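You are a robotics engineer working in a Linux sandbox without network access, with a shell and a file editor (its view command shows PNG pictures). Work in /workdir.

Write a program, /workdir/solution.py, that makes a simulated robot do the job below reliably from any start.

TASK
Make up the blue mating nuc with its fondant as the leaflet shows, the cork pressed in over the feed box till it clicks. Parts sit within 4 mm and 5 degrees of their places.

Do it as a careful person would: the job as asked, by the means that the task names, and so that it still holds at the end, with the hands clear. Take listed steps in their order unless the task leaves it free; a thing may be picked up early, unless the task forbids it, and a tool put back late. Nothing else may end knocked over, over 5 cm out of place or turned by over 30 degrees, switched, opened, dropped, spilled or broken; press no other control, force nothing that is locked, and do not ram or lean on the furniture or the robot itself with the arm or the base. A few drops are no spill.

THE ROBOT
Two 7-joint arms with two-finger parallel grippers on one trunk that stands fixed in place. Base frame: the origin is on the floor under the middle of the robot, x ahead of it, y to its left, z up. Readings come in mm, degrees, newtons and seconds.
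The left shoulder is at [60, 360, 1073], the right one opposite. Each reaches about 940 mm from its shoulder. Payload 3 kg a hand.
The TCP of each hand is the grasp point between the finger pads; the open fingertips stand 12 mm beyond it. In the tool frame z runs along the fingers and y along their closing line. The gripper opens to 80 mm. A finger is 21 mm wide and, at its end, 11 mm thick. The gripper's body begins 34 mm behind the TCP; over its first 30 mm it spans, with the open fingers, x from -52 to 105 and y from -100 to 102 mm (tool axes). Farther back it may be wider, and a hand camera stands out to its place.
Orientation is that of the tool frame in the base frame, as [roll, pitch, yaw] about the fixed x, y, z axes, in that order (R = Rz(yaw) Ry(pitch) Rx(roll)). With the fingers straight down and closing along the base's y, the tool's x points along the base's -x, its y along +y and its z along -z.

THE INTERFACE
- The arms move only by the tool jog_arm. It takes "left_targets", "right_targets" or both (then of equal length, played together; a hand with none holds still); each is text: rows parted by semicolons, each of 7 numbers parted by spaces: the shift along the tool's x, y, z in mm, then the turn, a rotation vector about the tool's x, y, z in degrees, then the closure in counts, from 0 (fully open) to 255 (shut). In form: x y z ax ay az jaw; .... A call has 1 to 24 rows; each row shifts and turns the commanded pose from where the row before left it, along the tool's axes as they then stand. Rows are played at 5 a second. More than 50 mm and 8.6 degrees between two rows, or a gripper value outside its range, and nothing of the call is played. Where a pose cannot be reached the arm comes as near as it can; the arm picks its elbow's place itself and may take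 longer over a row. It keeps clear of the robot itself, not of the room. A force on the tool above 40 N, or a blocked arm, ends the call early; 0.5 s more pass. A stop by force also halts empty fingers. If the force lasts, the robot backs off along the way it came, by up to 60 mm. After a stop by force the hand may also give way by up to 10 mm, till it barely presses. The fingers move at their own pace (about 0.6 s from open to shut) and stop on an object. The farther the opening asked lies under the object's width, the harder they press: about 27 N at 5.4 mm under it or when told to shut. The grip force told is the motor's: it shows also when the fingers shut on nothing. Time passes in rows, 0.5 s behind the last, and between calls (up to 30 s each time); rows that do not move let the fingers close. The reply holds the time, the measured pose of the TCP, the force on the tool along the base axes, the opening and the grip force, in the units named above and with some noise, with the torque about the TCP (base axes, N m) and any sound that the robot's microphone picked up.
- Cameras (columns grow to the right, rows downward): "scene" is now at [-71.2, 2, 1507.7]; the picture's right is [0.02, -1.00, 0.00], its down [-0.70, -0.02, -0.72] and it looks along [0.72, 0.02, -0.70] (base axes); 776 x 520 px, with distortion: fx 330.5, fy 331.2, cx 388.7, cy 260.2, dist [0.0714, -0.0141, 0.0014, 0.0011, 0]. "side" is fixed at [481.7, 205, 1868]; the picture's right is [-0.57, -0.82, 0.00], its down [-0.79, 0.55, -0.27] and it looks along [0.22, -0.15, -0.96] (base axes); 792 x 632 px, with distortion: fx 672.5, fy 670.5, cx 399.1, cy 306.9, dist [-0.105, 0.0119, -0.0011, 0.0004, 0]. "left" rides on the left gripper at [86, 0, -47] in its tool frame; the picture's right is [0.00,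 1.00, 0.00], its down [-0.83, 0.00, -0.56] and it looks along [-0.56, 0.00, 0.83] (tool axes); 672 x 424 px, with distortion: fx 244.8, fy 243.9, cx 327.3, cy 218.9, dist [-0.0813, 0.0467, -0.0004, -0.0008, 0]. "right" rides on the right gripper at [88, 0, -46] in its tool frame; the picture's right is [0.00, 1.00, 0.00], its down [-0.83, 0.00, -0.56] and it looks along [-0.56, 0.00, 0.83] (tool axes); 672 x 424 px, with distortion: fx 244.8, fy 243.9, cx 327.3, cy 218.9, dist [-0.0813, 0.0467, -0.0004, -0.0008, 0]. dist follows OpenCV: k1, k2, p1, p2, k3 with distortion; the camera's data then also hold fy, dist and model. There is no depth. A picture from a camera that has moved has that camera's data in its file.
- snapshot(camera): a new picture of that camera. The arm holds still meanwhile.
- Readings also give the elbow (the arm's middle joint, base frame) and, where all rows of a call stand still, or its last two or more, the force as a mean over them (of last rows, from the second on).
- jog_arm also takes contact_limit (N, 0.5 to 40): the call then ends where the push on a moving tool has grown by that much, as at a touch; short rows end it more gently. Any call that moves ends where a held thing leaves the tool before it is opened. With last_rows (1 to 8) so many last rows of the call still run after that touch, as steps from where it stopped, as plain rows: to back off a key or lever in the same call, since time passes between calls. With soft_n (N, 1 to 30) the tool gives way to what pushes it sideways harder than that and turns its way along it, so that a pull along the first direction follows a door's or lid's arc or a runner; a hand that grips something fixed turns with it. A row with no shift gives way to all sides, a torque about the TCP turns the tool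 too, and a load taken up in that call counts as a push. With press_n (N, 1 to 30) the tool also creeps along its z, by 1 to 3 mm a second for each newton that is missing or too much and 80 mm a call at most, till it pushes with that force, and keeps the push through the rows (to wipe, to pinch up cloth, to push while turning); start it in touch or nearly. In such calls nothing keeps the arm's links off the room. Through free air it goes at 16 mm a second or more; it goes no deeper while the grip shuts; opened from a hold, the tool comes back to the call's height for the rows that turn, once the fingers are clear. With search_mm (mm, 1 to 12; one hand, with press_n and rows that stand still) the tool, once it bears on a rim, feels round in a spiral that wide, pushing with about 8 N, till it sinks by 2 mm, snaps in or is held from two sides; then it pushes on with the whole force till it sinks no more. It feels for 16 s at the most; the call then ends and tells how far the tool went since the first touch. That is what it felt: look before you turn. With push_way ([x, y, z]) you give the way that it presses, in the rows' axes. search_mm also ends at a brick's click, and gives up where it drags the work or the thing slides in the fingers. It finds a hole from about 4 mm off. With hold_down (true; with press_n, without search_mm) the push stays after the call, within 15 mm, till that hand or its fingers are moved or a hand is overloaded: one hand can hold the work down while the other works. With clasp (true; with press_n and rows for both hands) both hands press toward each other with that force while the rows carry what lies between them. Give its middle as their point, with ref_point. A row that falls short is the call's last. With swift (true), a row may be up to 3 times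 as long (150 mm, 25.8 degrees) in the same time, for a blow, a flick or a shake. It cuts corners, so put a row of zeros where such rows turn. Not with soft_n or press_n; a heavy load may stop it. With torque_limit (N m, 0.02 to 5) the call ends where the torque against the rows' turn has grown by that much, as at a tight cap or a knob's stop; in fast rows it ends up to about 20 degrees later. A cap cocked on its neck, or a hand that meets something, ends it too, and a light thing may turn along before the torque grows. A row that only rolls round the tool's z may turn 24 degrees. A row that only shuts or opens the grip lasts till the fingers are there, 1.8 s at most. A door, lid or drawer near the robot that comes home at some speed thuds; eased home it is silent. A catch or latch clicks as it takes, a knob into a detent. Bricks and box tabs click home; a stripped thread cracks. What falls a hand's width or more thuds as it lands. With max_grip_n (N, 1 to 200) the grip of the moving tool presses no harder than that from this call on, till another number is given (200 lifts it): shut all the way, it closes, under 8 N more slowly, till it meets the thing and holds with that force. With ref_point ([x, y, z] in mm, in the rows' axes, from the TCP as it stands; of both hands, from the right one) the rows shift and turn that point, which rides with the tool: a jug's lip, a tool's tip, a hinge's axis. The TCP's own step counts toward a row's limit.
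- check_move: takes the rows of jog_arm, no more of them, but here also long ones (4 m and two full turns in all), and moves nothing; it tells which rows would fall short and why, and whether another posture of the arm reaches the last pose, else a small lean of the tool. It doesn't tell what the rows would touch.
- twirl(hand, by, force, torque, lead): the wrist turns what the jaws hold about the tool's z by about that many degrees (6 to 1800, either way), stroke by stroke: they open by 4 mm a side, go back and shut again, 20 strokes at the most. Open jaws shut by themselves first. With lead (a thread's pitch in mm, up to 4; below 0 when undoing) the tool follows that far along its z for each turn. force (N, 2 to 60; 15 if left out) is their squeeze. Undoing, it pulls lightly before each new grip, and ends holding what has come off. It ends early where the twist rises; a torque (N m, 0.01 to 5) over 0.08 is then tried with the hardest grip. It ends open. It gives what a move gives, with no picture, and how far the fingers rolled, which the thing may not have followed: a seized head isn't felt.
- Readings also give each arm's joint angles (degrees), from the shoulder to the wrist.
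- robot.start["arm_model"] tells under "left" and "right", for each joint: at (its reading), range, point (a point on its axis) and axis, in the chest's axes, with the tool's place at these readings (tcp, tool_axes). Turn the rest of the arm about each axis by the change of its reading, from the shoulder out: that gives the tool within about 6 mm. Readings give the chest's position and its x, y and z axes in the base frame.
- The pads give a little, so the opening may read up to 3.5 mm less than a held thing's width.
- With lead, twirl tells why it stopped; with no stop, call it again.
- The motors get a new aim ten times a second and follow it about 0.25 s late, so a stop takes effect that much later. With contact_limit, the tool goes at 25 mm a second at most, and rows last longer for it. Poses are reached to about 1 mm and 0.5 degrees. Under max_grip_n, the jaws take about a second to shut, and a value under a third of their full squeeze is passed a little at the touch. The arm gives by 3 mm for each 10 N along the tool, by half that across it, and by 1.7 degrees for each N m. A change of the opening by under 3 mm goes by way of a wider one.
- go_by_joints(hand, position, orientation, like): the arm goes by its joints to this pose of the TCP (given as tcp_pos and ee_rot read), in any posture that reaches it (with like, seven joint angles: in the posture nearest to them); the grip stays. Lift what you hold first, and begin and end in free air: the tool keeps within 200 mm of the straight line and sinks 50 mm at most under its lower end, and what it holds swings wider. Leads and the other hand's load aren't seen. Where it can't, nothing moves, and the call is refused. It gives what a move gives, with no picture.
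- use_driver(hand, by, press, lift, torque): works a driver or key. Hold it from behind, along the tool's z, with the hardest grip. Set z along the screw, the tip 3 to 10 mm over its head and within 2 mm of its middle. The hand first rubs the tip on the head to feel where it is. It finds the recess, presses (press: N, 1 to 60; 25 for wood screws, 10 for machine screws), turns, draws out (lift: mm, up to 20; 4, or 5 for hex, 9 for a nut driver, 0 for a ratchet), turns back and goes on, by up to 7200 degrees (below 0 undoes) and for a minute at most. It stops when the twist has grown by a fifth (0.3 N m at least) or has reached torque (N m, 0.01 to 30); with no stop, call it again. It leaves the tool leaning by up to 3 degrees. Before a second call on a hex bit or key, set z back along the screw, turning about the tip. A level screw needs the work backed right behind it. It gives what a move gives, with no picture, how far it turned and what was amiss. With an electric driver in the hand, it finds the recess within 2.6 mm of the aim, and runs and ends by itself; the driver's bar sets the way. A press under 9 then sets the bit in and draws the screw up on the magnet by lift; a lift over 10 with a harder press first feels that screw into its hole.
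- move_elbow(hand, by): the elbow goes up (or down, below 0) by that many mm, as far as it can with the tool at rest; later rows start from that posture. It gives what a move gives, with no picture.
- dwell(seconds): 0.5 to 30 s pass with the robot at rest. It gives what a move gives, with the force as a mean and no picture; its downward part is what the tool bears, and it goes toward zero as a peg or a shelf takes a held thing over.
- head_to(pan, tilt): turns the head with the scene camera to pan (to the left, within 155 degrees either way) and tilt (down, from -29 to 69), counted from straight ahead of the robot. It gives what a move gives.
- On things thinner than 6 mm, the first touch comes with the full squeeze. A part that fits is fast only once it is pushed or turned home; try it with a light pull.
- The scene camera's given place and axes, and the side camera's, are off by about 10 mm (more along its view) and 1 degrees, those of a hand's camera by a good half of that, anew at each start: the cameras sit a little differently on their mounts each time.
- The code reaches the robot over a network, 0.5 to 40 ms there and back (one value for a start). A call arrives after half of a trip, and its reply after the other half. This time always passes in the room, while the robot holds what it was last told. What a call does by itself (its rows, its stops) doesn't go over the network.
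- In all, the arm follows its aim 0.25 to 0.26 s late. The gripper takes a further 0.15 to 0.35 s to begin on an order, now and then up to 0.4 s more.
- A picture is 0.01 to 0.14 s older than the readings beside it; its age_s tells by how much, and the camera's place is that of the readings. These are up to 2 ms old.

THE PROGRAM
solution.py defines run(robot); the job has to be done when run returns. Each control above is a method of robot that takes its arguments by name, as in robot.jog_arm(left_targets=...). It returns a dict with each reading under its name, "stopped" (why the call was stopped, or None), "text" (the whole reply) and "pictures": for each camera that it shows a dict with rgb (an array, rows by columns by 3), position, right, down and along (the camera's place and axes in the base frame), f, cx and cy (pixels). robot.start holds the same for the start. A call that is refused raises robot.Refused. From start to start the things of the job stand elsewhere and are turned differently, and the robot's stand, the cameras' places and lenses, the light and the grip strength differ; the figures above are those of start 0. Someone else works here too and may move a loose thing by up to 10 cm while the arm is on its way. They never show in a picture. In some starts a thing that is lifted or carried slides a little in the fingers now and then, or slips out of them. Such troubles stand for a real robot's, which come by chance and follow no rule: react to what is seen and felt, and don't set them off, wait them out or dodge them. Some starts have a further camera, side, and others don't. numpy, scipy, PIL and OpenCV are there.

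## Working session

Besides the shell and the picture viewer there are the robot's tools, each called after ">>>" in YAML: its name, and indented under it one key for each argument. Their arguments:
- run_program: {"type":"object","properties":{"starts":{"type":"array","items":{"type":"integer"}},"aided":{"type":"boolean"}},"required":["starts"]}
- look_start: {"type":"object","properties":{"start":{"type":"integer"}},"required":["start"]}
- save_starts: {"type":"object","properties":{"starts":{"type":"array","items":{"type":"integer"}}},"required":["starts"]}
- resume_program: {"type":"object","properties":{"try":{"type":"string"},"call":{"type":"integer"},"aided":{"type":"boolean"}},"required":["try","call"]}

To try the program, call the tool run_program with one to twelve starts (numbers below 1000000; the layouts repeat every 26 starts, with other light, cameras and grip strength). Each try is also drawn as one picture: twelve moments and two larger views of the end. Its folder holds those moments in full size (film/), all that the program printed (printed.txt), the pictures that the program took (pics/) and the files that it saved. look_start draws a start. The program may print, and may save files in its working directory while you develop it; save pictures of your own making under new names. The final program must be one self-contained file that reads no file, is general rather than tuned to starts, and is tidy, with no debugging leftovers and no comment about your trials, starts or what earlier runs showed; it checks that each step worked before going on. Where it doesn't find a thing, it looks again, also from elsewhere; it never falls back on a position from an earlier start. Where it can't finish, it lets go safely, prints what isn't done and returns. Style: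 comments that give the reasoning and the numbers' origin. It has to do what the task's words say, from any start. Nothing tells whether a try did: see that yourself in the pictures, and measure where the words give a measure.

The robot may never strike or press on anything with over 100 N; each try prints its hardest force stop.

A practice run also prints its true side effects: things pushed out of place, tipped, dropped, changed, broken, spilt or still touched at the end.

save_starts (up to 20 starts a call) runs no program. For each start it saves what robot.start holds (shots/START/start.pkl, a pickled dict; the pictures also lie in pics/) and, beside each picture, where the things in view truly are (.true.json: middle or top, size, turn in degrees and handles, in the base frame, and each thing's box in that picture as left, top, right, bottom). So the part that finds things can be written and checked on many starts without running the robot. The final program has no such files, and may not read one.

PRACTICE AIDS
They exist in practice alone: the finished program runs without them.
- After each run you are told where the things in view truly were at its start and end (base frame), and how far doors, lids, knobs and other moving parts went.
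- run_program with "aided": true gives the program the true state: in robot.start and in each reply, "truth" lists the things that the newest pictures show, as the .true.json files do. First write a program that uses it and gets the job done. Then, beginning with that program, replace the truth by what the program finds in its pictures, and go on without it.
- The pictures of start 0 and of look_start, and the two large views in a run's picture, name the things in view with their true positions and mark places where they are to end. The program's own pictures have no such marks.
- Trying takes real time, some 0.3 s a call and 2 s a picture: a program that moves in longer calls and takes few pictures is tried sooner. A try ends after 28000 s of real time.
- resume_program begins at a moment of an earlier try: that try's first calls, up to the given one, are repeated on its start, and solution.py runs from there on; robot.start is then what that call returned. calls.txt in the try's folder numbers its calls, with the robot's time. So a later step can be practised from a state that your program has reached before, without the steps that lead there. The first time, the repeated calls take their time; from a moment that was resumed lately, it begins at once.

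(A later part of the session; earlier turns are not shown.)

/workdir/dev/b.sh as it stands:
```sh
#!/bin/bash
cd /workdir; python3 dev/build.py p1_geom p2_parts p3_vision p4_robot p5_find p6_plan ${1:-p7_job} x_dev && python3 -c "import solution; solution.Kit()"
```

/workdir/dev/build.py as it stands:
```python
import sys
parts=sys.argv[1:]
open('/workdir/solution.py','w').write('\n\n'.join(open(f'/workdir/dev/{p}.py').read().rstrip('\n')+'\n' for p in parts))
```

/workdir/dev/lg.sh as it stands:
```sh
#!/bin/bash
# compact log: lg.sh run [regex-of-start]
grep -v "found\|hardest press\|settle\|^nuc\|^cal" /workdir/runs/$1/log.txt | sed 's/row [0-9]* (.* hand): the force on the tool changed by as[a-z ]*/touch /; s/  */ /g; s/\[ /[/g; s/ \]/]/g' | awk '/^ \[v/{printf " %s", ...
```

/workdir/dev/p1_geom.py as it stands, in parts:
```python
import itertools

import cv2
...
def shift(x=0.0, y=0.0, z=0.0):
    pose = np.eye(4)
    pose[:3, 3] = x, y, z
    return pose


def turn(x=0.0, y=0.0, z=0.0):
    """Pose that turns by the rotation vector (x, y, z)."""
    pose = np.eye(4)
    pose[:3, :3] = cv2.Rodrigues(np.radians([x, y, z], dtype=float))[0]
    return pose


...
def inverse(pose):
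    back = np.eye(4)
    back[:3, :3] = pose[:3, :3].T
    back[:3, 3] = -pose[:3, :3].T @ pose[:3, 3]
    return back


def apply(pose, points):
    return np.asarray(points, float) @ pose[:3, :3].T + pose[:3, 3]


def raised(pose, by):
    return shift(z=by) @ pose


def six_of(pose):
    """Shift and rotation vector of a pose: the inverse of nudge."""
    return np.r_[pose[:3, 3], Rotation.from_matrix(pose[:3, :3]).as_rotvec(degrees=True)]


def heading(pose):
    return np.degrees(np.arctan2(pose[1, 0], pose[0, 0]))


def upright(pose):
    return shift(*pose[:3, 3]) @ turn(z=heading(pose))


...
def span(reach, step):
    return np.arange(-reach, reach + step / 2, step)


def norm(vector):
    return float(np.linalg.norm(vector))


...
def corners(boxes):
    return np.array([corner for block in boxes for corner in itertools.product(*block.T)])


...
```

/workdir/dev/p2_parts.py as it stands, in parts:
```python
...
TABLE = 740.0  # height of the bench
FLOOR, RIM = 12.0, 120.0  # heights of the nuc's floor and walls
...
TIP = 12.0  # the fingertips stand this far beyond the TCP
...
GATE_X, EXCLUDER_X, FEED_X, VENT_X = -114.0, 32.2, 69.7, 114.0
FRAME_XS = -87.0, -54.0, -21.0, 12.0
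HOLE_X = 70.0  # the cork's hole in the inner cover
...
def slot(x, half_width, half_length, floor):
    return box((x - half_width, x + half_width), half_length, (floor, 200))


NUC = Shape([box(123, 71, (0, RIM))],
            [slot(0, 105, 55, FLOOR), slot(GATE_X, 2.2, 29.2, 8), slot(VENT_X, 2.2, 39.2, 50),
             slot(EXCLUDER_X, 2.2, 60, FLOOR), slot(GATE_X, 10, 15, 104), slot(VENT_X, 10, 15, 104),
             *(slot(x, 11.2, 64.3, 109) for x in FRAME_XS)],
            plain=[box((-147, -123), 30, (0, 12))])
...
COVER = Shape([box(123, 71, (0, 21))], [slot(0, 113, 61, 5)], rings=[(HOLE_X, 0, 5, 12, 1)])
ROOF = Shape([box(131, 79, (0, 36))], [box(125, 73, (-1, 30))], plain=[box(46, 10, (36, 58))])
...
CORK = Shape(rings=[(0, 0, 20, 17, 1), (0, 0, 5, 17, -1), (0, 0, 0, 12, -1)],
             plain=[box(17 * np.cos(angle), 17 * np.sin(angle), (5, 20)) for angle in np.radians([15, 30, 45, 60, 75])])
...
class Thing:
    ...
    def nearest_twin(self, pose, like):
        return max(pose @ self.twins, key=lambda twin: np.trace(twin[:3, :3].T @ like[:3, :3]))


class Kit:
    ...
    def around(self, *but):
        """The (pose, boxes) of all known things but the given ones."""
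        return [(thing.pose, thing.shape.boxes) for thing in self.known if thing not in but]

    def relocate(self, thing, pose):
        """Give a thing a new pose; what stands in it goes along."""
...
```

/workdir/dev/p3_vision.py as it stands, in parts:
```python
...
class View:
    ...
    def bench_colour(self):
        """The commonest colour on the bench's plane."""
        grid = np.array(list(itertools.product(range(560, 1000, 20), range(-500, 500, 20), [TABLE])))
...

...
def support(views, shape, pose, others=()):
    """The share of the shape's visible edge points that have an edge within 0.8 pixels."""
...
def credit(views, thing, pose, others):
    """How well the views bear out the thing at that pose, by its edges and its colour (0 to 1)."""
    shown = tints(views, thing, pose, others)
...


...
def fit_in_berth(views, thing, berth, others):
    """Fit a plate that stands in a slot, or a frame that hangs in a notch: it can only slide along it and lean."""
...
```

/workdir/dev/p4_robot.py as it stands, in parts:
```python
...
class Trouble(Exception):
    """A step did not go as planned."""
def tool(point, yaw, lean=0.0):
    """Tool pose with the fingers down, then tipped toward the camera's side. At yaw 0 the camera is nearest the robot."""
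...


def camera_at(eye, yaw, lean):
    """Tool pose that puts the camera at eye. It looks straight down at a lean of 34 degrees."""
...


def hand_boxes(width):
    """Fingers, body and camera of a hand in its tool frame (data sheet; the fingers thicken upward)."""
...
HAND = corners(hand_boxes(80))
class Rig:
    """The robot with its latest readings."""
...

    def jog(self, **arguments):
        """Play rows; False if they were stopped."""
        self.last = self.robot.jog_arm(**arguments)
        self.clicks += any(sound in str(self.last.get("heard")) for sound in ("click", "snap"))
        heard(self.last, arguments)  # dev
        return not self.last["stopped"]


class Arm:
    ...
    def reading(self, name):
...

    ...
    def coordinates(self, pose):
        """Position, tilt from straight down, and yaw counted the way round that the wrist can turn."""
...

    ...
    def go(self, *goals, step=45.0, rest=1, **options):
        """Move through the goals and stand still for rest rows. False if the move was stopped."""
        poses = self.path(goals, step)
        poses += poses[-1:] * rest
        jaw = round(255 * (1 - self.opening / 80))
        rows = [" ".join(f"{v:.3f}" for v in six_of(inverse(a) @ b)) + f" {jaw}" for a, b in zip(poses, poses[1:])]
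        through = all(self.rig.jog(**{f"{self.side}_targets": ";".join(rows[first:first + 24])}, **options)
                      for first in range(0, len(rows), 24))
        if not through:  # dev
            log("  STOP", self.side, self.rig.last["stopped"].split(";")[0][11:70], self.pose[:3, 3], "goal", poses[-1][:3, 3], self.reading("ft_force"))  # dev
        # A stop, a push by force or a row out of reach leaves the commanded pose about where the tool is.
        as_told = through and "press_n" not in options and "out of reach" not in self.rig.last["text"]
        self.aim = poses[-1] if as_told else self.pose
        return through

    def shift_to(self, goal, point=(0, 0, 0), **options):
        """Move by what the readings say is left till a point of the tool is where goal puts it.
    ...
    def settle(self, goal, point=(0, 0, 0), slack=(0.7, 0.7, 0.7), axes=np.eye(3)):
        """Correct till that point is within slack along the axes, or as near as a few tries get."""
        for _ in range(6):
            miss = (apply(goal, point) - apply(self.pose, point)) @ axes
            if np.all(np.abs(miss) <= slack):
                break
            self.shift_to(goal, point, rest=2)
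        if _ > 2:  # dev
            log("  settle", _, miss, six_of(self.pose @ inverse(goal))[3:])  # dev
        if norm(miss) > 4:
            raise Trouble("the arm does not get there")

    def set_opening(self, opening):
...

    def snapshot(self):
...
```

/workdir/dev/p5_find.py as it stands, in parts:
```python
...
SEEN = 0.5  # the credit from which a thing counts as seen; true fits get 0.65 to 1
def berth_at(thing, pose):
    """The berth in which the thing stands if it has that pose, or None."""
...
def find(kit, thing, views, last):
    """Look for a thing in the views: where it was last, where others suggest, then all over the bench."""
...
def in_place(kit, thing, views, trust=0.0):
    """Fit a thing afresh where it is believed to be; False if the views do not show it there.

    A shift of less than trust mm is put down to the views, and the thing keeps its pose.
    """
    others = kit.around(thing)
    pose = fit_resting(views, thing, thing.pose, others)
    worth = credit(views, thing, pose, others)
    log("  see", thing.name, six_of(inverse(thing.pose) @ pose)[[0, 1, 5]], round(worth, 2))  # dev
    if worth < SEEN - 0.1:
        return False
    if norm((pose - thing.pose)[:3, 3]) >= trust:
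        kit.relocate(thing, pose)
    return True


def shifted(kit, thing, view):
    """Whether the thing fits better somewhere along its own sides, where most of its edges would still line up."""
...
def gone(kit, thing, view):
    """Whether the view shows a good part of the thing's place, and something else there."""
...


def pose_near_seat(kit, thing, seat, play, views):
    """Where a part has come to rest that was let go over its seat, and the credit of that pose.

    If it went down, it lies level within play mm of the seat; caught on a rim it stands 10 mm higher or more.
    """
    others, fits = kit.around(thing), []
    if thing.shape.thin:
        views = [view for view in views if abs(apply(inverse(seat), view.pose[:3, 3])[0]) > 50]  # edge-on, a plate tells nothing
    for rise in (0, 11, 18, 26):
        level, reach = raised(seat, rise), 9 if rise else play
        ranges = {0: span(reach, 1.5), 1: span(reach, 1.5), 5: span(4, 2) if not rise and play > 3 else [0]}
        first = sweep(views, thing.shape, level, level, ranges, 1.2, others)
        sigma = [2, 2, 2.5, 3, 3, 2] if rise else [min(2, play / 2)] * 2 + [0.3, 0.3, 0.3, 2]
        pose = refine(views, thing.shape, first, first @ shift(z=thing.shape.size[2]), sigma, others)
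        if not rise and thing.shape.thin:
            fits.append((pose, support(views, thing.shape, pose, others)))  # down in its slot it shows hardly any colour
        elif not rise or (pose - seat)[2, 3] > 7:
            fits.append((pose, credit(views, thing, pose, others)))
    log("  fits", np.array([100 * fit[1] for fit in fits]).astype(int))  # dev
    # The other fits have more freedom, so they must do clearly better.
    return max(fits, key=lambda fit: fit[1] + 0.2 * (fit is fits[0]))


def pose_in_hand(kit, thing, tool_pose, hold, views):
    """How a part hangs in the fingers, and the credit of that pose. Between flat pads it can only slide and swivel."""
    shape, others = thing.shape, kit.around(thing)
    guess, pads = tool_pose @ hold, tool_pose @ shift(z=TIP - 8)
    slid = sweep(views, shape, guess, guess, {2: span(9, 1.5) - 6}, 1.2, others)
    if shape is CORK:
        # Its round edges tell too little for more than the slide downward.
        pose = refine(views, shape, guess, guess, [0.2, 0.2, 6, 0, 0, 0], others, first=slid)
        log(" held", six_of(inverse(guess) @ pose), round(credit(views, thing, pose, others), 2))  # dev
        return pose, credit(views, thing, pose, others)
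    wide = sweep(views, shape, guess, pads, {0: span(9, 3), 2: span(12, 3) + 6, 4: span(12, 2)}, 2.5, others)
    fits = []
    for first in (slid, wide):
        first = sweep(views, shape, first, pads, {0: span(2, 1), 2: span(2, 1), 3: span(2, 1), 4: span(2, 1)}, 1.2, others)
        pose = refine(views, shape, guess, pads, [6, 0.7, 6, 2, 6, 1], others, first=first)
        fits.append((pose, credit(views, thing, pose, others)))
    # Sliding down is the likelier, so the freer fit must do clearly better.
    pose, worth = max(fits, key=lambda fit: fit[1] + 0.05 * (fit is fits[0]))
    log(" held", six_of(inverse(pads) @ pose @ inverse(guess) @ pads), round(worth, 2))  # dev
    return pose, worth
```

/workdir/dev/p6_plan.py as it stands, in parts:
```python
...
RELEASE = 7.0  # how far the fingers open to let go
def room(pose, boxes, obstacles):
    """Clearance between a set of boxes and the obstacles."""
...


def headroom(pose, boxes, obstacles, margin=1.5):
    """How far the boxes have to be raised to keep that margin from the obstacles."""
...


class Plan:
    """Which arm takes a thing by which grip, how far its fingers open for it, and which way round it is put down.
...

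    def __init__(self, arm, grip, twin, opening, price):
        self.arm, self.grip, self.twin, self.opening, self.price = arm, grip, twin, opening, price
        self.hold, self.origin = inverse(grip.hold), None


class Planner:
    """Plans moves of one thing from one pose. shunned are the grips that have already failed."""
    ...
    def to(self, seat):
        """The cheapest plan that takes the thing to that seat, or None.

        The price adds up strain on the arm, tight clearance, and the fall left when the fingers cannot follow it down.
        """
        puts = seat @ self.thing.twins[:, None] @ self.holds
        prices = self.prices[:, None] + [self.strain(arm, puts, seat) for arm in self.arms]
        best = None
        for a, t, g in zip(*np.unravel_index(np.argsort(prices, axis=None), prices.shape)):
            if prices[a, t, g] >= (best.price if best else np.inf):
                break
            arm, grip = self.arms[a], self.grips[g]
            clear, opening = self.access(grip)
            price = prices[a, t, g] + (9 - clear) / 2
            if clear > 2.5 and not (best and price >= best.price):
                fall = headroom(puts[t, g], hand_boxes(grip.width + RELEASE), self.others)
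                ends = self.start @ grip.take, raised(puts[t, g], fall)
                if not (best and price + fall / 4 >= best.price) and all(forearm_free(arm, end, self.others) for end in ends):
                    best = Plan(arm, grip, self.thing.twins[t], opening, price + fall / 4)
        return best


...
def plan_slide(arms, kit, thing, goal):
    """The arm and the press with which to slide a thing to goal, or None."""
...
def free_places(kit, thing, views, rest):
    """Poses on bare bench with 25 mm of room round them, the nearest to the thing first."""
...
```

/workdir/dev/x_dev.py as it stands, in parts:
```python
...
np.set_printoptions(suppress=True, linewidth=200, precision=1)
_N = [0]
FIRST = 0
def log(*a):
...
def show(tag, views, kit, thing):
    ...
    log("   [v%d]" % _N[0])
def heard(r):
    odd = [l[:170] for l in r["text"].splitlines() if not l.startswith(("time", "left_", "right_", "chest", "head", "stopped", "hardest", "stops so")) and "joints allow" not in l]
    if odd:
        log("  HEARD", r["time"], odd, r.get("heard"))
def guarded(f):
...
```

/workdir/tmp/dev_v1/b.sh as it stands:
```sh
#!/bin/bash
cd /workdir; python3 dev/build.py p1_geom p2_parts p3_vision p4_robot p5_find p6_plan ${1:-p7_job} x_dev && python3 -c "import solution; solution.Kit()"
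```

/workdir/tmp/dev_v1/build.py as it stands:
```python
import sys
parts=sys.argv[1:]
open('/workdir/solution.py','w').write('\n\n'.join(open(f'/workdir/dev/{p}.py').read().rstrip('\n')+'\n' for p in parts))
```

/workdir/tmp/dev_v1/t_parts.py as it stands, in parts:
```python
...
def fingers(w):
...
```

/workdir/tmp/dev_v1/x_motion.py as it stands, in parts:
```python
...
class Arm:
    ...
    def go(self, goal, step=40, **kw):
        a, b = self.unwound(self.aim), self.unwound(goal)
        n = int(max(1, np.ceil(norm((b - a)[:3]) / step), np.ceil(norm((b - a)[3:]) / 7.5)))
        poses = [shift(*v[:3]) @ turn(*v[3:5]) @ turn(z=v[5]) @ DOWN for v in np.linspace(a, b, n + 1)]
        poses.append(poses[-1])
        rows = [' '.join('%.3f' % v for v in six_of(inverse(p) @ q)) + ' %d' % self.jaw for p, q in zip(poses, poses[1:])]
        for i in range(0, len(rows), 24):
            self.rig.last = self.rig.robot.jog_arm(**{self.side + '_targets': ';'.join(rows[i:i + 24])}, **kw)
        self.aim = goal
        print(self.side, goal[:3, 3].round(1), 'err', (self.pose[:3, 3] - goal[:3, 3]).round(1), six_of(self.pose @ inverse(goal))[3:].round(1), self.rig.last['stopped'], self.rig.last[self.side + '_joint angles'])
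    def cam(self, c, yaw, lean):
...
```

```bash
cd /workdir && cp -r dev tmp/dev_v2 && cat > dev/p7_job.py <<'EOF'
# ---------------------------------------------------------------------------
# The job
# ---------------------------------------------------------------------------
class Step:
    """A part and its seat in the frame of its host.

    mouths are the heights over the seat at which it enters an opening, and play is how far from
    the seat it can come to rest. It is let go over the point beside the seat that is given as entry.
    """

    def __init__(self, thing, host, local, mouths, play=1.5, entry=(0, 0)):
        self.thing, self.host, self.local, self.mouths, self.play = thing, host, local, mouths, play
        self.aside = shift(*entry)

    @property
    def seat(self):
        return self.host.pose @ self.local

    @property
    def entry(self):
        return self.seat @ self.aside

    @property
    def goal(self):
        """The seat, the way round that the part lies."""
        return self.thing.nearest_twin(self.seat, self.thing.pose)

    def miss(self):
        """How far the worst corner of the part is from its place."""
        points = corners([self.thing.shape.bounds])
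        return np.linalg.norm(apply(self.thing.pose, points) - apply(self.goal, points), axis=1).max()

    def fulfilled(self):
        """Whether the part sits within the 4 mm and 5 degrees that the task allows, less a margin for the cameras."""
        middle = shift(*self.thing.shape.middle)
        off = six_of(inverse(self.goal @ middle) @ self.thing.pose @ middle)
        return norm(off[:3]) < 3.6 and (norm(off[3:]) < 4.5 or self.thing.shape is CORK)


def parking(thing, berth):
    """The step that puts a plate or a frame into a berth of its holder."""
    local = inverse(thing.holder.pose) @ berth
    return Step(thing, thing.holder, local, [thing.holder.shape.size[2] - local[2, 3]])


class Job:
    def __init__(self, robot):
        self.rig, self.kit = Rig(robot), Kit()
        self.survey = []  # the latest pictures of the whole bench
        self.fresh = False  # whether nothing has been moved since they were taken
        self.shunned = set()  # grips that have failed
        self.held = None  # the plan of the part that is in a hand

    # -- Moving about --------------------------------------------------------
    def travel(self, arm, goal, load=np.zeros((0, 3)), make_way=True):
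        """Go to goal over the top of everything; load are the corners of a held thing in the tool frame."""
        outline = np.vstack([HAND, load])
        # The forearms lead back to their own shoulders, so the arms are clear while the hands keep their order along y.
        mine = arm.sign * goal[1, 3] - np.linalg.norm((outline @ goal[:3, :3].T)[:, :2], axis=1).max()
        if make_way and mine < (arm.sign * apply(arm.other.pose, HAND)[:, 1]).max() + 50:
            self.stand_aside(arm.other)
        ends = [raised(pose, max(0.0, self.kit.cruise - apply(pose, outline)[:, 2].min())) for pose in (arm.aim, goal)]
        way = [ends[0], ends[1], goal]
        if abs(arm.coordinates(ends[0])[5] - arm.coordinates(ends[1])[5]) > 30:
            # Far out there is no reach to spare for turning the hand, so it turns nearer in.
            for end in ends[::-1]:
                away = (end[:3, 3] - arm.shoulder) * [1, 1, 0]
                way.insert(1, shift(*-away * max(0.0, 1 - 720 / norm(away))) @ end)
        if not arm.go(*way, rest=2):
            raise Trouble("the part slipped out" if len(load) and not arm.holding else "the arm was stopped")
        log("  at", arm.side, self.rig.last["time"], arm.coordinates(goal).round(), np.round(arm.reading("joint angles")))  # dev
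        off = six_of(inverse(goal) @ arm.pose)
        if norm(off[:3]) > 10 or norm(off[3:]) > 4:
            log("  short", off, arm.reading("joint angles"))  # dev
            raise Trouble("the arm does not get there")

    def stand_aside(self, arm):
        self.travel(arm, tool([500, 520 * arm.sign, 1120], -90 * arm.sign), make_way=False)

    def look_from(self, arm, eye, yaw, lean):
        self.travel(arm, camera_at(np.array(eye, float), yaw, lean))
        return arm.snapshot()

    def watch(self, arm, step):
        """Put the arm's camera beside the seat, low enough to see under the hand that works there."""
        seat = step.seat
        yaw = heading(self.kit.nuc.pose) + (0 if arm.sign > 0 else 180)
        back = -turn(z=yaw)[:3, 0]
        # The watching fingers reach 105 mm ahead of their camera; that leaves 85 between the hands.
        eye = seat[:3, 3] + back * (190 + max(100, ((apply(arm.other.pose, HAND) - seat[:3, 3]) @ back).max()))
        eye[2] = max(seat[2, 3] + step.mouths[0] + step.thing.shape.size[2] + 45, self.kit.cruise + 60)
        self.travel(arm, camera_at(eye, yaw, -30), make_way=False)

    # -- Taking stock --------------------------------------------------------
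    def overview(self):
        """From 460 mm up, a picture in front of each shoulder shows all of the bench within reach."""
        return [self.look_from(arm, [700, 280 * arm.sign, TABLE + 460], 180, 34) for arm in self.rig.arms]

    def other_views(self):
        """Nearer pictures, from places that see past whatever hid a thing from the overview."""
        for (x, y, lean), arm in itertools.product(((600, 120, 25), (780, 400, 34), (600, 480, 25), (780, 100, 34)), self.rig.arms):
            yield self.look_from(arm, [x, y * arm.sign, TABLE + 360], 180, lean)

    def views_round(self, arm, point):
        """Three pictures of a place from 300 mm over the bench, each from another side."""
        x, y, z = point[0], point[1], TABLE + 300
        self.stand_aside(arm.other)
        return [self.look_from(arm, [x + 40, y, z], 180, 25),
                self.look_from(arm, [x, y + 80 * arm.sign, z], -90 * arm.sign, 0),
                self.look_from(arm, [x - 80, y, z], 0, 0)]

    def calibrate(self):
        """Find the nuc, and measure on it how the cameras sit."""
        nuc = self.kit.nuc
        self.survey = self.overview()
        for view in self.survey:
            view.camera.grey = view.bench_colour()
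        for view in itertools.chain(self.survey, self.other_views()):
            # Before this the edges are a few pixels off, so a lower credit has to do.
            pose, worth = find(self.kit, nuc, [view], None)
            log("nuc", pose is not None and six_of(pose), round(worth, 2))  # dev
            if worth > 0.4:
                close = [view for arm in self.rig.arms for view in self.views_round(arm, pose[:3, 3])]
                pose = calibrate(close, NUC, pose)
                log("cal", six_of(pose), [six_of(a.camera.error) for a in self.rig.arms], min(support([v], NUC, pose) for v in close))  # dev
                if min(support([view], NUC, pose) for view in close) > 0.6:
                    nuc.pose = pose
                    return
        raise Trouble("the nuc is not to be seen")

    def take_stock(self):
        """Find in the survey everything that is not yet built in."""
        kit = self.kit
        last = {thing: thing.pose for thing in kit.things if not thing.placed}
        for thing in kit.things[1:]:
            if not thing.placed:
                thing.pose = thing.base = None
        for thing, pose in last.items():
            self.seek(thing, self.survey, pose)
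        self.fresh = True
        show("stock", self.survey, kit, kit.nuc)  # dev

    def resurvey(self):
        self.survey = self.overview()
        self.take_stock()

    def seek(self, thing, views, last=None):
        kit = self.kit
        pose, worth = find(kit, thing, views, last)
        log("  found", thing.name, pose is not None and six_of(pose)[[0, 1, 5]], round(worth, 2))  # dev
        if worth > SEEN:
            kit.relocate(thing, pose)
        for held in kit.known:
            if held.base is None and (berth := berth_at(held, held.pose)) is not None:
                held.base = held.holder
                if held is not thing:
                    held.pose = fit_in_berth(views, held, berth, kit.around(held))
        return worth > SEEN

    def search(self, thing):
        """Make sure that a thing's place is known; what the survey did not show is looked for from elsewhere."""
        if thing.pose is None and not any(self.seek(thing, [view]) for view in self.other_views()):
            raise Trouble(f"the {thing.name} is not to be seen")

    # -- Taking a part -------------------------------------------------------
    def stance(self, thing):
        """The pose in which a thing is gripped: the fingers straighten a plate that leans in its slot."""
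        return upright(thing.pose) if thing.base is self.kit.block else thing.pose

    def planner(self, thing, start=None):
        return Planner(self.rig.arms, self.kit, thing, self.stance(thing) if start is None else start, self.shunned)

    def confirm(self, thing, view):
        """Check in a close view that a thing and its neighbours are where they were, and note its exact pose."""
        kit = self.kit
        # The hand that takes a plate sees it edge-on, so there the block has to tell.
        anchor = kit.block if thing.base is kit.block else thing
        show("take", [view], kit, thing)  # dev
        if not in_place(kit, anchor, [view]) or shifted(kit, anchor, view):
            raise Trouble(f"the {anchor.name} is not where it was")
        for other in kit.known:
            if not self.fresh and other.base is None and norm((other.pose - thing.pose)[:2, 3]) < 300 and gone(kit, other, view):
                raise Trouble(f"the {other.name} is not where it was")

    def approach(self, arm, thing, grip):
        """Bring the hand to 45 mm over a grip on the thing, looking from cruising height and from there."""
        self.travel(arm, raised(self.stance(thing) @ grip.take, max(50, self.kit.cruise - thing.pose[2, 3])))
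        self.confirm(thing, arm.snapshot())
        if not arm.go(raised(self.stance(thing) @ grip.take, 45), step=25, rest=2):
            raise Trouble("the arm was stopped")
        self.confirm(thing, arm.snapshot())
        self.fresh = False

    def take(self, plan):
        thing, arm = plan.thing, plan.arm
        log(" plan", arm.side, arm.coordinates(self.stance(thing) @ plan.grip.take), "open", plan.opening, "price", round(plan.price, 1))  # dev
        arm.opening = plan.opening
        self.approach(arm, thing, plan.grip)
        plan.origin = self.stance(thing)
        grasp = plan.origin @ plan.grip.take
        self.shunned.add(plan.grip)
        if arm.shift_to(grasp, step=5, contact_limit=5):
            arm.settle(grasp)
        elif arm.pose[2, 3] > grasp[2, 3] + 3:
            raise Trouble("the fingers met something")
        arm.set_opening(0)
        log(" grip", arm.width, arm.reading("grasp_force"), arm.reading("ft_force"))  # dev
        # The pads give by up to 3.5 mm; a grip that has yet to swing in line reads wider.
        if not arm.holding or not -4 < arm.width - plan.grip.width < 5:
            raise Trouble("the fingers missed it")
        self.held, thing.pose, thing.base = plan, None, None
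        if not (arm.go(raised(arm.aim, 30), step=10) and arm.holding):
            raise Trouble("it did not come up")
        self.shunned.discard(plan.grip)

    def slide(self, thing, goal, arm, press):
        """Drag a thing to goal with the fingertips pressed on it: the rubber holds it better than its floor does."""
        log(" slide", arm.side, six_of(inverse(thing.pose) @ goal)[[0, 1, 5]], arm.coordinates(thing.pose @ press.take))  # dev
        arm.opening = press.width
        touch = thing.pose @ press.take
        self.travel(arm, raised(touch, 30))
        arm.settle(raised(touch, 12))
        if arm.go(raised(arm.aim, -18), step=1.5, contact_limit=2):
            raise Trouble(f"the {thing.name} is not where it was")
        push = {"press_n": 7, "push_way": list(-arm.aim[2, :3])}
        arm.go(rest=4, **push)
        end = upright(goal @ inverse(thing.pose)) @ arm.aim
        end[2, 3] = arm.aim[2, 3]
        arm.go(end, step=np.clip(norm((end - arm.aim)[:3, 3]) / 18, 1, 6), rest=3, **push)
        arm.go(raised(arm.aim, 8), step=4, rest=0)
        arm.go(raised(arm.aim, 60), step=20, rest=2)
        self.kit.relocate(thing, goal)
        self.fresh = False

    def draw_nearer(self, step):
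        """Slide a lid that is out of reach to where a hand gets at it. False if there is no such place."""
        kit, thing = self.kit, step.thing
        others = kit.around(thing)
        for length, angle in itertools.product(range(30, 160, 20), (180, 155, 205, 130, 230, 105, 255, 80, 280)):
            way = turn(z=angle)[:3, 0]
            poses = [shift(*way * part) @ thing.pose for part in range(10, length + 1, 10)]
            # It may start close to a neighbour, but not come closer.
            margin = min(10, room(thing.pose, thing.shape.boxes, others))
            if all(room(pose, thing.shape.boxes, others) > margin for pose in poses):
                plan = self.planner(thing, poses[-1]).to(step.entry)
                if plan and plan.price < 15 and (means := plan_slide(self.rig.arms, kit, thing, poses[-1])):
                    self.slide(thing, poses[-1], *means)
                    return True
        return False

    def relay(self, step):
        """Set the part down where a hand can take it on to its seat. False if there is no such place."""
        thing, planner = step.thing, self.planner(step.thing)
        if thing.holder or planner.prices.min() == np.inf:
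            return False
        for place in itertools.islice(free_places(self.kit, thing, self.survey, np.eye(4)), 60):
            if (plan := planner.to(place)) and (onward := self.planner(thing, place).to(step.entry)) and onward.price < 12:
                log(" relay", six_of(place))  # dev
                self.take(plan)
                self.set_down(plan, place @ plan.twin)
                return True
        return False

    # -- Putting it down -----------------------------------------------------
    def carry(self, plan, pose):
        self.travel(plan.arm, pose @ inverse(plan.hold), apply(plan.hold, corners([plan.thing.shape.bounds])))

    def let_go(self, plan, pose):
        plan.arm.set_opening(plan.grip.width + RELEASE)
        self.held, plan.thing.pose = None, pose
        plan.arm.go(raised(plan.arm.aim, 60), step=20, rest=2)

    def set_down(self, plan, pose):
        """Lower a held thing to pose or till it touches, and leave it there."""
        self.carry(plan, raised(pose, 25))
        down = pose @ inverse(plan.hold)
        last = headroom(down, hand_boxes(plan.grip.width + RELEASE), self.kit.around())
        plan.arm.shift_to(raised(down, last or -1), step=3, contact_limit=3)
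        self.let_go(plan, pose)

    def put_back(self, plan):
        if (berth := berth_at(plan.thing, plan.origin)) is not None:
            plan.twin = inverse(berth) @ plan.thing.nearest_twin(berth, plan.origin)
            with contextlib.suppress(Trouble):
                self.insert(plan, parking(plan.thing, berth))
        if self.held and plan.arm.holding:
            self.set_down(plan, plan.origin)

    def free_hands(self):
        if self.held and self.held.arm.holding:
            self.put_back(self.held)
        self.held = None
        for arm in self.rig.arms:
            if arm.opening == 0:
                arm.set_opening(min(80, arm.width + RELEASE))

    def measure(self, plan, step):
        """See with both cameras where the host stands and how the part hangs in the fingers."""
        kit, arm, thing = self.kit, plan.arm, step.thing
        if not arm.holding:
            raise Trouble("the part slipped out")
        views = [arm.snapshot(), arm.other.snapshot()]
        thing.pose = pose_in_hand(kit, thing, arm.pose, plan.hold, views)
        plan.hold = inverse(arm.pose) @ thing.pose
        # Cover and roof hide the rim, which is what places the nuc best.
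        found = in_place(kit, step.host, views, 4 if thing.shape in (COVER, ROOF) else 0)
        show("hold", views, kit, thing)  # dev
        thing.pose = None
        if not found:
            raise Trouble(f"the {step.host.name} is not where it was")

    def lower(self, plan, step, offset):
        """Ease the part into its seat, as far as the fingers have room. False if it caught on a rim."""
        arm, foot = plan.arm, plan.hold[:3, 3]
        seated = step.entry @ shift(*offset) @ plan.twin @ inverse(plan.hold)
        last = headroom(seated, hand_boxes(plan.grip.width + RELEASE), self.kit.around())
        for mouth in step.mouths:
            # It stops 3 mm over each opening that it enters or is let fall into, to line up.
            over = max(mouth + 3, last)
            if not arm.shift_to(raised(seated, over), foot, step=5, contact_limit=10):
                return False
            arm.settle(raised(seated, over), foot, (0.45, 0.7, 1.2), step.seat[:3, :3])
            if over > last and not arm.go(raised(arm.aim, max(-7, last - over)), step=1.5, contact_limit=4):
                return arm.pose[2, 3] - seated[2, 3] < last + 3
        left = arm.pose[2, 3] - seated[2, 3] - last
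        if left > 6 and not arm.go(raised(arm.aim, 5 - left), step=5, contact_limit=12):
            return False
        left = arm.pose[2, 3] - seated[2, 3] - (last or -2)
        if left > 1:
            arm.go(raised(arm.aim, -left), step=1.5, contact_limit=3)
        log("  down", round(last, 1), apply(inverse(step.entry), (arm.pose @ plan.hold)[:3, 3]), arm.reading("ft_force"), arm.width)  # dev
        return arm.pose[2, 3] - seated[2, 3] < last + 3

    def insert(self, plan, step):
        arm = plan.arm

        def over():
            return raised(step.entry @ plan.twin, step.mouths[0] + 20)

        self.carry(plan, over())
        self.watch(arm.other, step)
        # Should it catch although freshly measured, it is tried a little to each side.
        for offset in ((0, 0), (0, 0), (0.8, 0), (-0.8, 0), (0, 1.2), (0, -1.2), (1.6, 0), (-1.6, 0)):
            self.measure(plan, step)
            if self.lower(plan, step, offset):
                self.let_go(plan, step.entry @ plan.twin)
                return
            arm.shift_to(over() @ inverse(plan.hold), step=15, rest=2)
        raise Trouble("it does not go in")

    def press(self, arm, step):
        """Push the cork home with the shut fingertips: with 15 N, or up to 30 N while no click has been heard."""
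        touch = tool(apply(step.seat, [0, 0, CORK.size[2]]), arm.coordinates(arm.aim)[5]) @ shift(z=-TIP)
        arm.opening = 0
        self.travel(arm, raised(touch, 40), make_way=False)
        arm.settle(raised(touch, 10))
        arm.go(raised(arm.aim, -14), step=1.5, contact_limit=3)
        # The arm gives 3 mm for each 10 N, so each step adds about 5 N.
        while arm.reading("ft_force")[2] < (15 if self.rig.clicks else 30) and arm.aim[2, 3] > touch[2, 3] - 18:
            if not arm.go(raised(arm.aim, -2), rest=2):
                break
        log("  pressed", round(arm.pose[2, 3] - touch[2, 3], 1), arm.reading("ft_force"), self.rig.clicks)  # dev
        arm.go(raised(touch, 60), step=20, rest=2)
        arm.set_opening(40)

    # -- Checking ------------------------------------------------------------
    def inspect(self, step, arm):
        """See where the part has come to rest, by the hand over it and the watching one, else from all round."""
        kit, thing = self.kit, step.thing
        views = [arm.snapshot(), arm.other.snapshot()]
        pose, worth = pose_near_seat(kit, thing, upright(thing.pose), step.play, views)
        if worth < 0.35:
            log("  unsure", round(worth, 2))  # dev
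            views = self.views_round(arm, thing.pose[:3, 3])
            pose, worth = pose_near_seat(kit, thing, upright(thing.pose), step.play, views)
        thing.pose, thing.base = pose, step.host if pose[2, 3] < step.seat[2, 3] + 4 else None
        log(" placed", six_of(inverse(step.goal @ shift(*thing.shape.middle)) @ pose @ shift(*thing.shape.middle)), round(worth, 2))  # dev
        show("done", views, kit, thing)  # dev
        if worth < 0.3:
            thing.pose = thing.base = None
            raise Trouble(f"the {thing.name} is not to be seen at its seat")

    def align(self, step):
        """Slide a part that lies loose on its seat till its corners are within 2 mm of their places."""
        for _ in range(4):
            if step.miss() < 2 or not (means := plan_slide(self.rig.arms, self.kit, step.thing, step.goal)):
                break
            self.slide(step.thing, step.goal, *means)
            self.watch(means[0].other, step)
            self.inspect(step, means[0])

    # -- The steps -----------------------------------------------------------
    def bring(self, step):
        """Take the part to its seat; False if it was only moved to where that will be easier."""
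        thing = step.thing
        self.search(thing)
        plan = self.planner(thing).to(step.entry)
        if not plan or plan.price > 20:
            if thing.shape in (ROOF, COVER) and self.planner(thing).prices.min() > 8 and self.draw_nearer(step) or self.relay(step):
                return False
        if not plan:
            raise Trouble(f"no hand gets at the {thing.name}")
        self.take(plan)
        self.rig.clicks = 0
        self.insert(plan, step)
        self.inspect(step, plan.arm)
        self.worker = plan.arm
        return True

    def attempt(self, step):
        thing = step.thing
        if thing.placed:
            self.inspect(step, self.worker)
        elif not self.bring(step):
            self.resurvey()
            return False
        if thing.base is step.host and thing.presses and step.play > 3:
            self.align(step)
        if thing is self.kit.cork and step.fulfilled():
            self.press(self.worker, step)
            self.inspect(step, self.worker)
            if not self.rig.clicks:
                thing.base = None
        if thing.base is not step.host or not step.fulfilled():
            thing.base = None
            return False
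        return True

    def accomplish(self, step):
        for _ in range(7):
            try:
                if self.attempt(step):
                    return
            except Trouble as trouble:
                log("TROUBLE", step.thing.name, trouble, "t", self.rig.last["time"])  # dev
                self.free_hands()
                self.resurvey()
        raise Trouble(f"the {step.thing.name} would not go on its seat")

    def steps(self):
        """The leaflet's steps in their order."""
        kit, nuc = self.kit, self.kit.nuc
        yield Step(kit.gate, nuc, shift(GATE_X, 0, 8), [112])
        # The tall excluder keeps the hand from the vent beside it, so it moves over to the block's far slot.
        self.search(kit.vent)
        if kit.vent.base is kit.excluder.base is kit.block and not self.planner(kit.vent).to(nuc.pose @ shift(VENT_X, 0, 50)):
            berths = kit.block.pose @ np.array(kit.excluder.berths)
            yield parking(kit.excluder, max(berths, key=lambda berth: norm((berth - kit.vent.pose)[:3, 3])))
        yield Step(kit.vent, nuc, shift(VENT_X, 0, 50), [70])
        yield Step(kit.excluder, nuc, shift(EXCLUDER_X, 0, FLOOR), [RIM - FLOOR])
        yield Step(kit.feed_box, nuc, shift(FEED_X, 0, FLOOR), [RIM - FLOOR])
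        # Only in the middle of the feed box can the fingers follow a block down. The second has
        # to fall the last 35 mm beside the first and may jostle it, so that is looked at again.
        first = Step(kit.fondant[0], nuc, shift(FEED_X, 23.5, 16), [RIM - 16], 9, (0, -23.5))
        yield first
        yield Step(kit.fondant[1], nuc, shift(FEED_X, -23.5, 16), [RIM - 16], 9, (0, -1))
        yield first
        for frame, x in zip(kit.frames, FRAME_XS[::-1]):
            yield Step(frame, nuc, shift(x, 0, 25), [95, 11])
        yield Step(kit.cover, nuc, shift(z=RIM), [0], 9)
        yield Step(kit.cork, kit.cover, shift(HOLE_X, 0, 0), [5], 9)
        yield Step(kit.roof, nuc, shift(z=111), [30, 9], 3)

    def run(self):
        self.calibrate()
        self.take_stock()
        for step in itertools.islice(self.steps(), FIRST, None):
            log("STEP", step.thing.name, "t", self.rig.last["time"])  # dev
            self.accomplish(step)
        for arm in self.rig.arms:
            self.stand_aside(arm)
        log("ALL DONE", self.rig.last["time"])  # dev


def run(robot):
    guarded(Job(robot).run)  # dev
EOF
python3 - <<'EOF'
import re
def sub(f,a,b):
    s=open(f).read(); assert s.count(a)==1,(f,a,s.count(a)); open(f,'w').write(s.replace(a,b))
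sub('dev/p1_geom.py','import itertools\n','import contextlib\nimport itertools\n')
sub('dev/p6_plan.py','''    def __init__(self, arm, grip, twin, opening, price):
        self.arm, self.grip, self.twin, self.opening, self.price = arm, grip, twin, opening, price''','''    def __init__(self, thing, arm, grip, twin, opening, price):
        self.thing, self.arm, self.grip, self.twin, self.opening, self.price = thing, arm, grip, twin, opening, price''')
sub('dev/p6_plan.py','best = Plan(arm, grip','best = Plan(self.thing, arm, grip')
sub('dev/p5_find.py','''    """How a part hangs in the fingers, and the credit of that pose. Between flat pads it can only slide and swivel."""''','''    """How a part hangs in the fingers. Between flat pads it can only slide and swivel."""''')
sub('dev/p5_find.py','''        return pose, credit(views, thing, pose, others)
    wide''','''        return pose
    wide''')
sub('dev/p5_find.py','''round(worth, 2))  # dev
    return pose, worth''','''round(worth, 2))  # dev
    return pose''')
sub('dev/p5_find.py','''        ranges = {0: span(reach, 1.5), 1: span(reach, 1.5), 5: span(4, 2) if not rise and play > 3 else [0]}''','''        swing = np.degrees(2 * play / norm(thing.shape.size[:2])) if thing.presses and not rise else 0
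        ranges = {0: span(reach, 1.5), 1: span(reach, 1.5), 5: np.unique(np.linspace(-swing, swing, 9))}''')
sub('dev/x_dev.py','''def heard(r):
''','''def heard(r, arguments):
    _N[1] += 1
''')
sub('dev/x_dev.py','_N = [0]','_N = [0, 0]')
sub('dev/lg.sh','found\\|','found\\|^  at\\|')
EOF
dev/b.sh && echo ok
```

```text
ok
```

```bash
cd /workdir && cat > dev/sub.py <<'EOF'
def sub(f,a,b):
    f='/workdir/dev/'+f+'.py'
    s=open(f).read(); assert s.count(a)==1,(f,a,s.count(a)); open(f,'w').write(s.replace(a,b))
def cut(f,a,b,new):
    """replace from the start of a up to (not including) b"""
    f='/workdir/dev/'+f+'.py'
    s=open(f).read(); assert s.count(a)==1,(f,a,s.count(a)); i=s.index(a); j=s.index(b,i+1) if b else len(s); open(f,'w').write(s[:i]+new+s[j:])
EOF
python3 - <<'EOF'
exec(open('/workdir/dev/sub.py').read())
cut('p7_job','    def inspect(self, step, arm):','        thing.pose, thing.base = pose, step.host','''    def inspect(self, step):
        """See where the part has come to rest: by the hand over it and the watching one, else from all round."""
        kit, thing, worth = self.kit, step.thing, 0.0
        arm = self.rig.nearest(thing.pose)
        if norm((arm.pose - thing.pose)[:3, 3]) < 260:
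            views = [arm.snapshot(), arm.other.snapshot()]
            pose, worth = pose_near_seat(kit, thing, upright(thing.pose), step.play, views)
        if worth < 0.35:
            log("  unsure", round(worth, 2))  # dev
            views = self.views_round(arm, thing.pose[:3, 3])
            pose, worth = pose_near_seat(kit, thing, upright(thing.pose), step.play, views)
''')
sub('p7_job','            self.inspect(step, means[0])','            self.inspect(step)')
sub('p7_job','''        self.inspect(step, plan.arm)
        self.worker = plan.arm
        return True
''','''        return True
''')
cut('p7_job','    def attempt(self, step):','    def accomplish','''    def attempt(self, step):
        thing = step.thing
        if not (thing.placed or self.bring(step)):
            self.resurvey()
            return False
        self.inspect(step)
        if thing.base is step.host and step.play > 3:
            self.align(step)
        if thing is self.kit.cork and step.fulfilled():
            self.press(step)
            self.inspect(step)
        if not step.fulfilled():
            thing.base = None
        return thing.base is step.host

''')
sub('p7_job','''    def press(self, arm, step):''','''    def press(self, step):''')
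sub('p7_job','''        touch = tool(apply(step.seat, [0, 0, CORK.size[2]])''','''        arm = self.rig.nearest(step.seat)
        touch = tool(apply(step.seat, [0, 0, CORK.size[2]])''')
sub('p7_job','''        self.travel(arm, raised(touch, 40), make_way=False)
''','''        self.travel(arm, raised(touch, 40))
''')
sub('p7_job','''        arm.set_opening(40)
''','''        arm.set_opening(40)
        self.watch(arm.other, step)
''')
sub('p4_robot','''    def jog(self''','''    def nearest(self, pose):
        return min(self.arms, key=lambda arm: norm((arm.pose - pose)[:3, 3]))

    def jog(self''')
EOF
dev/b.sh && echo ok
```

```text
ok
```

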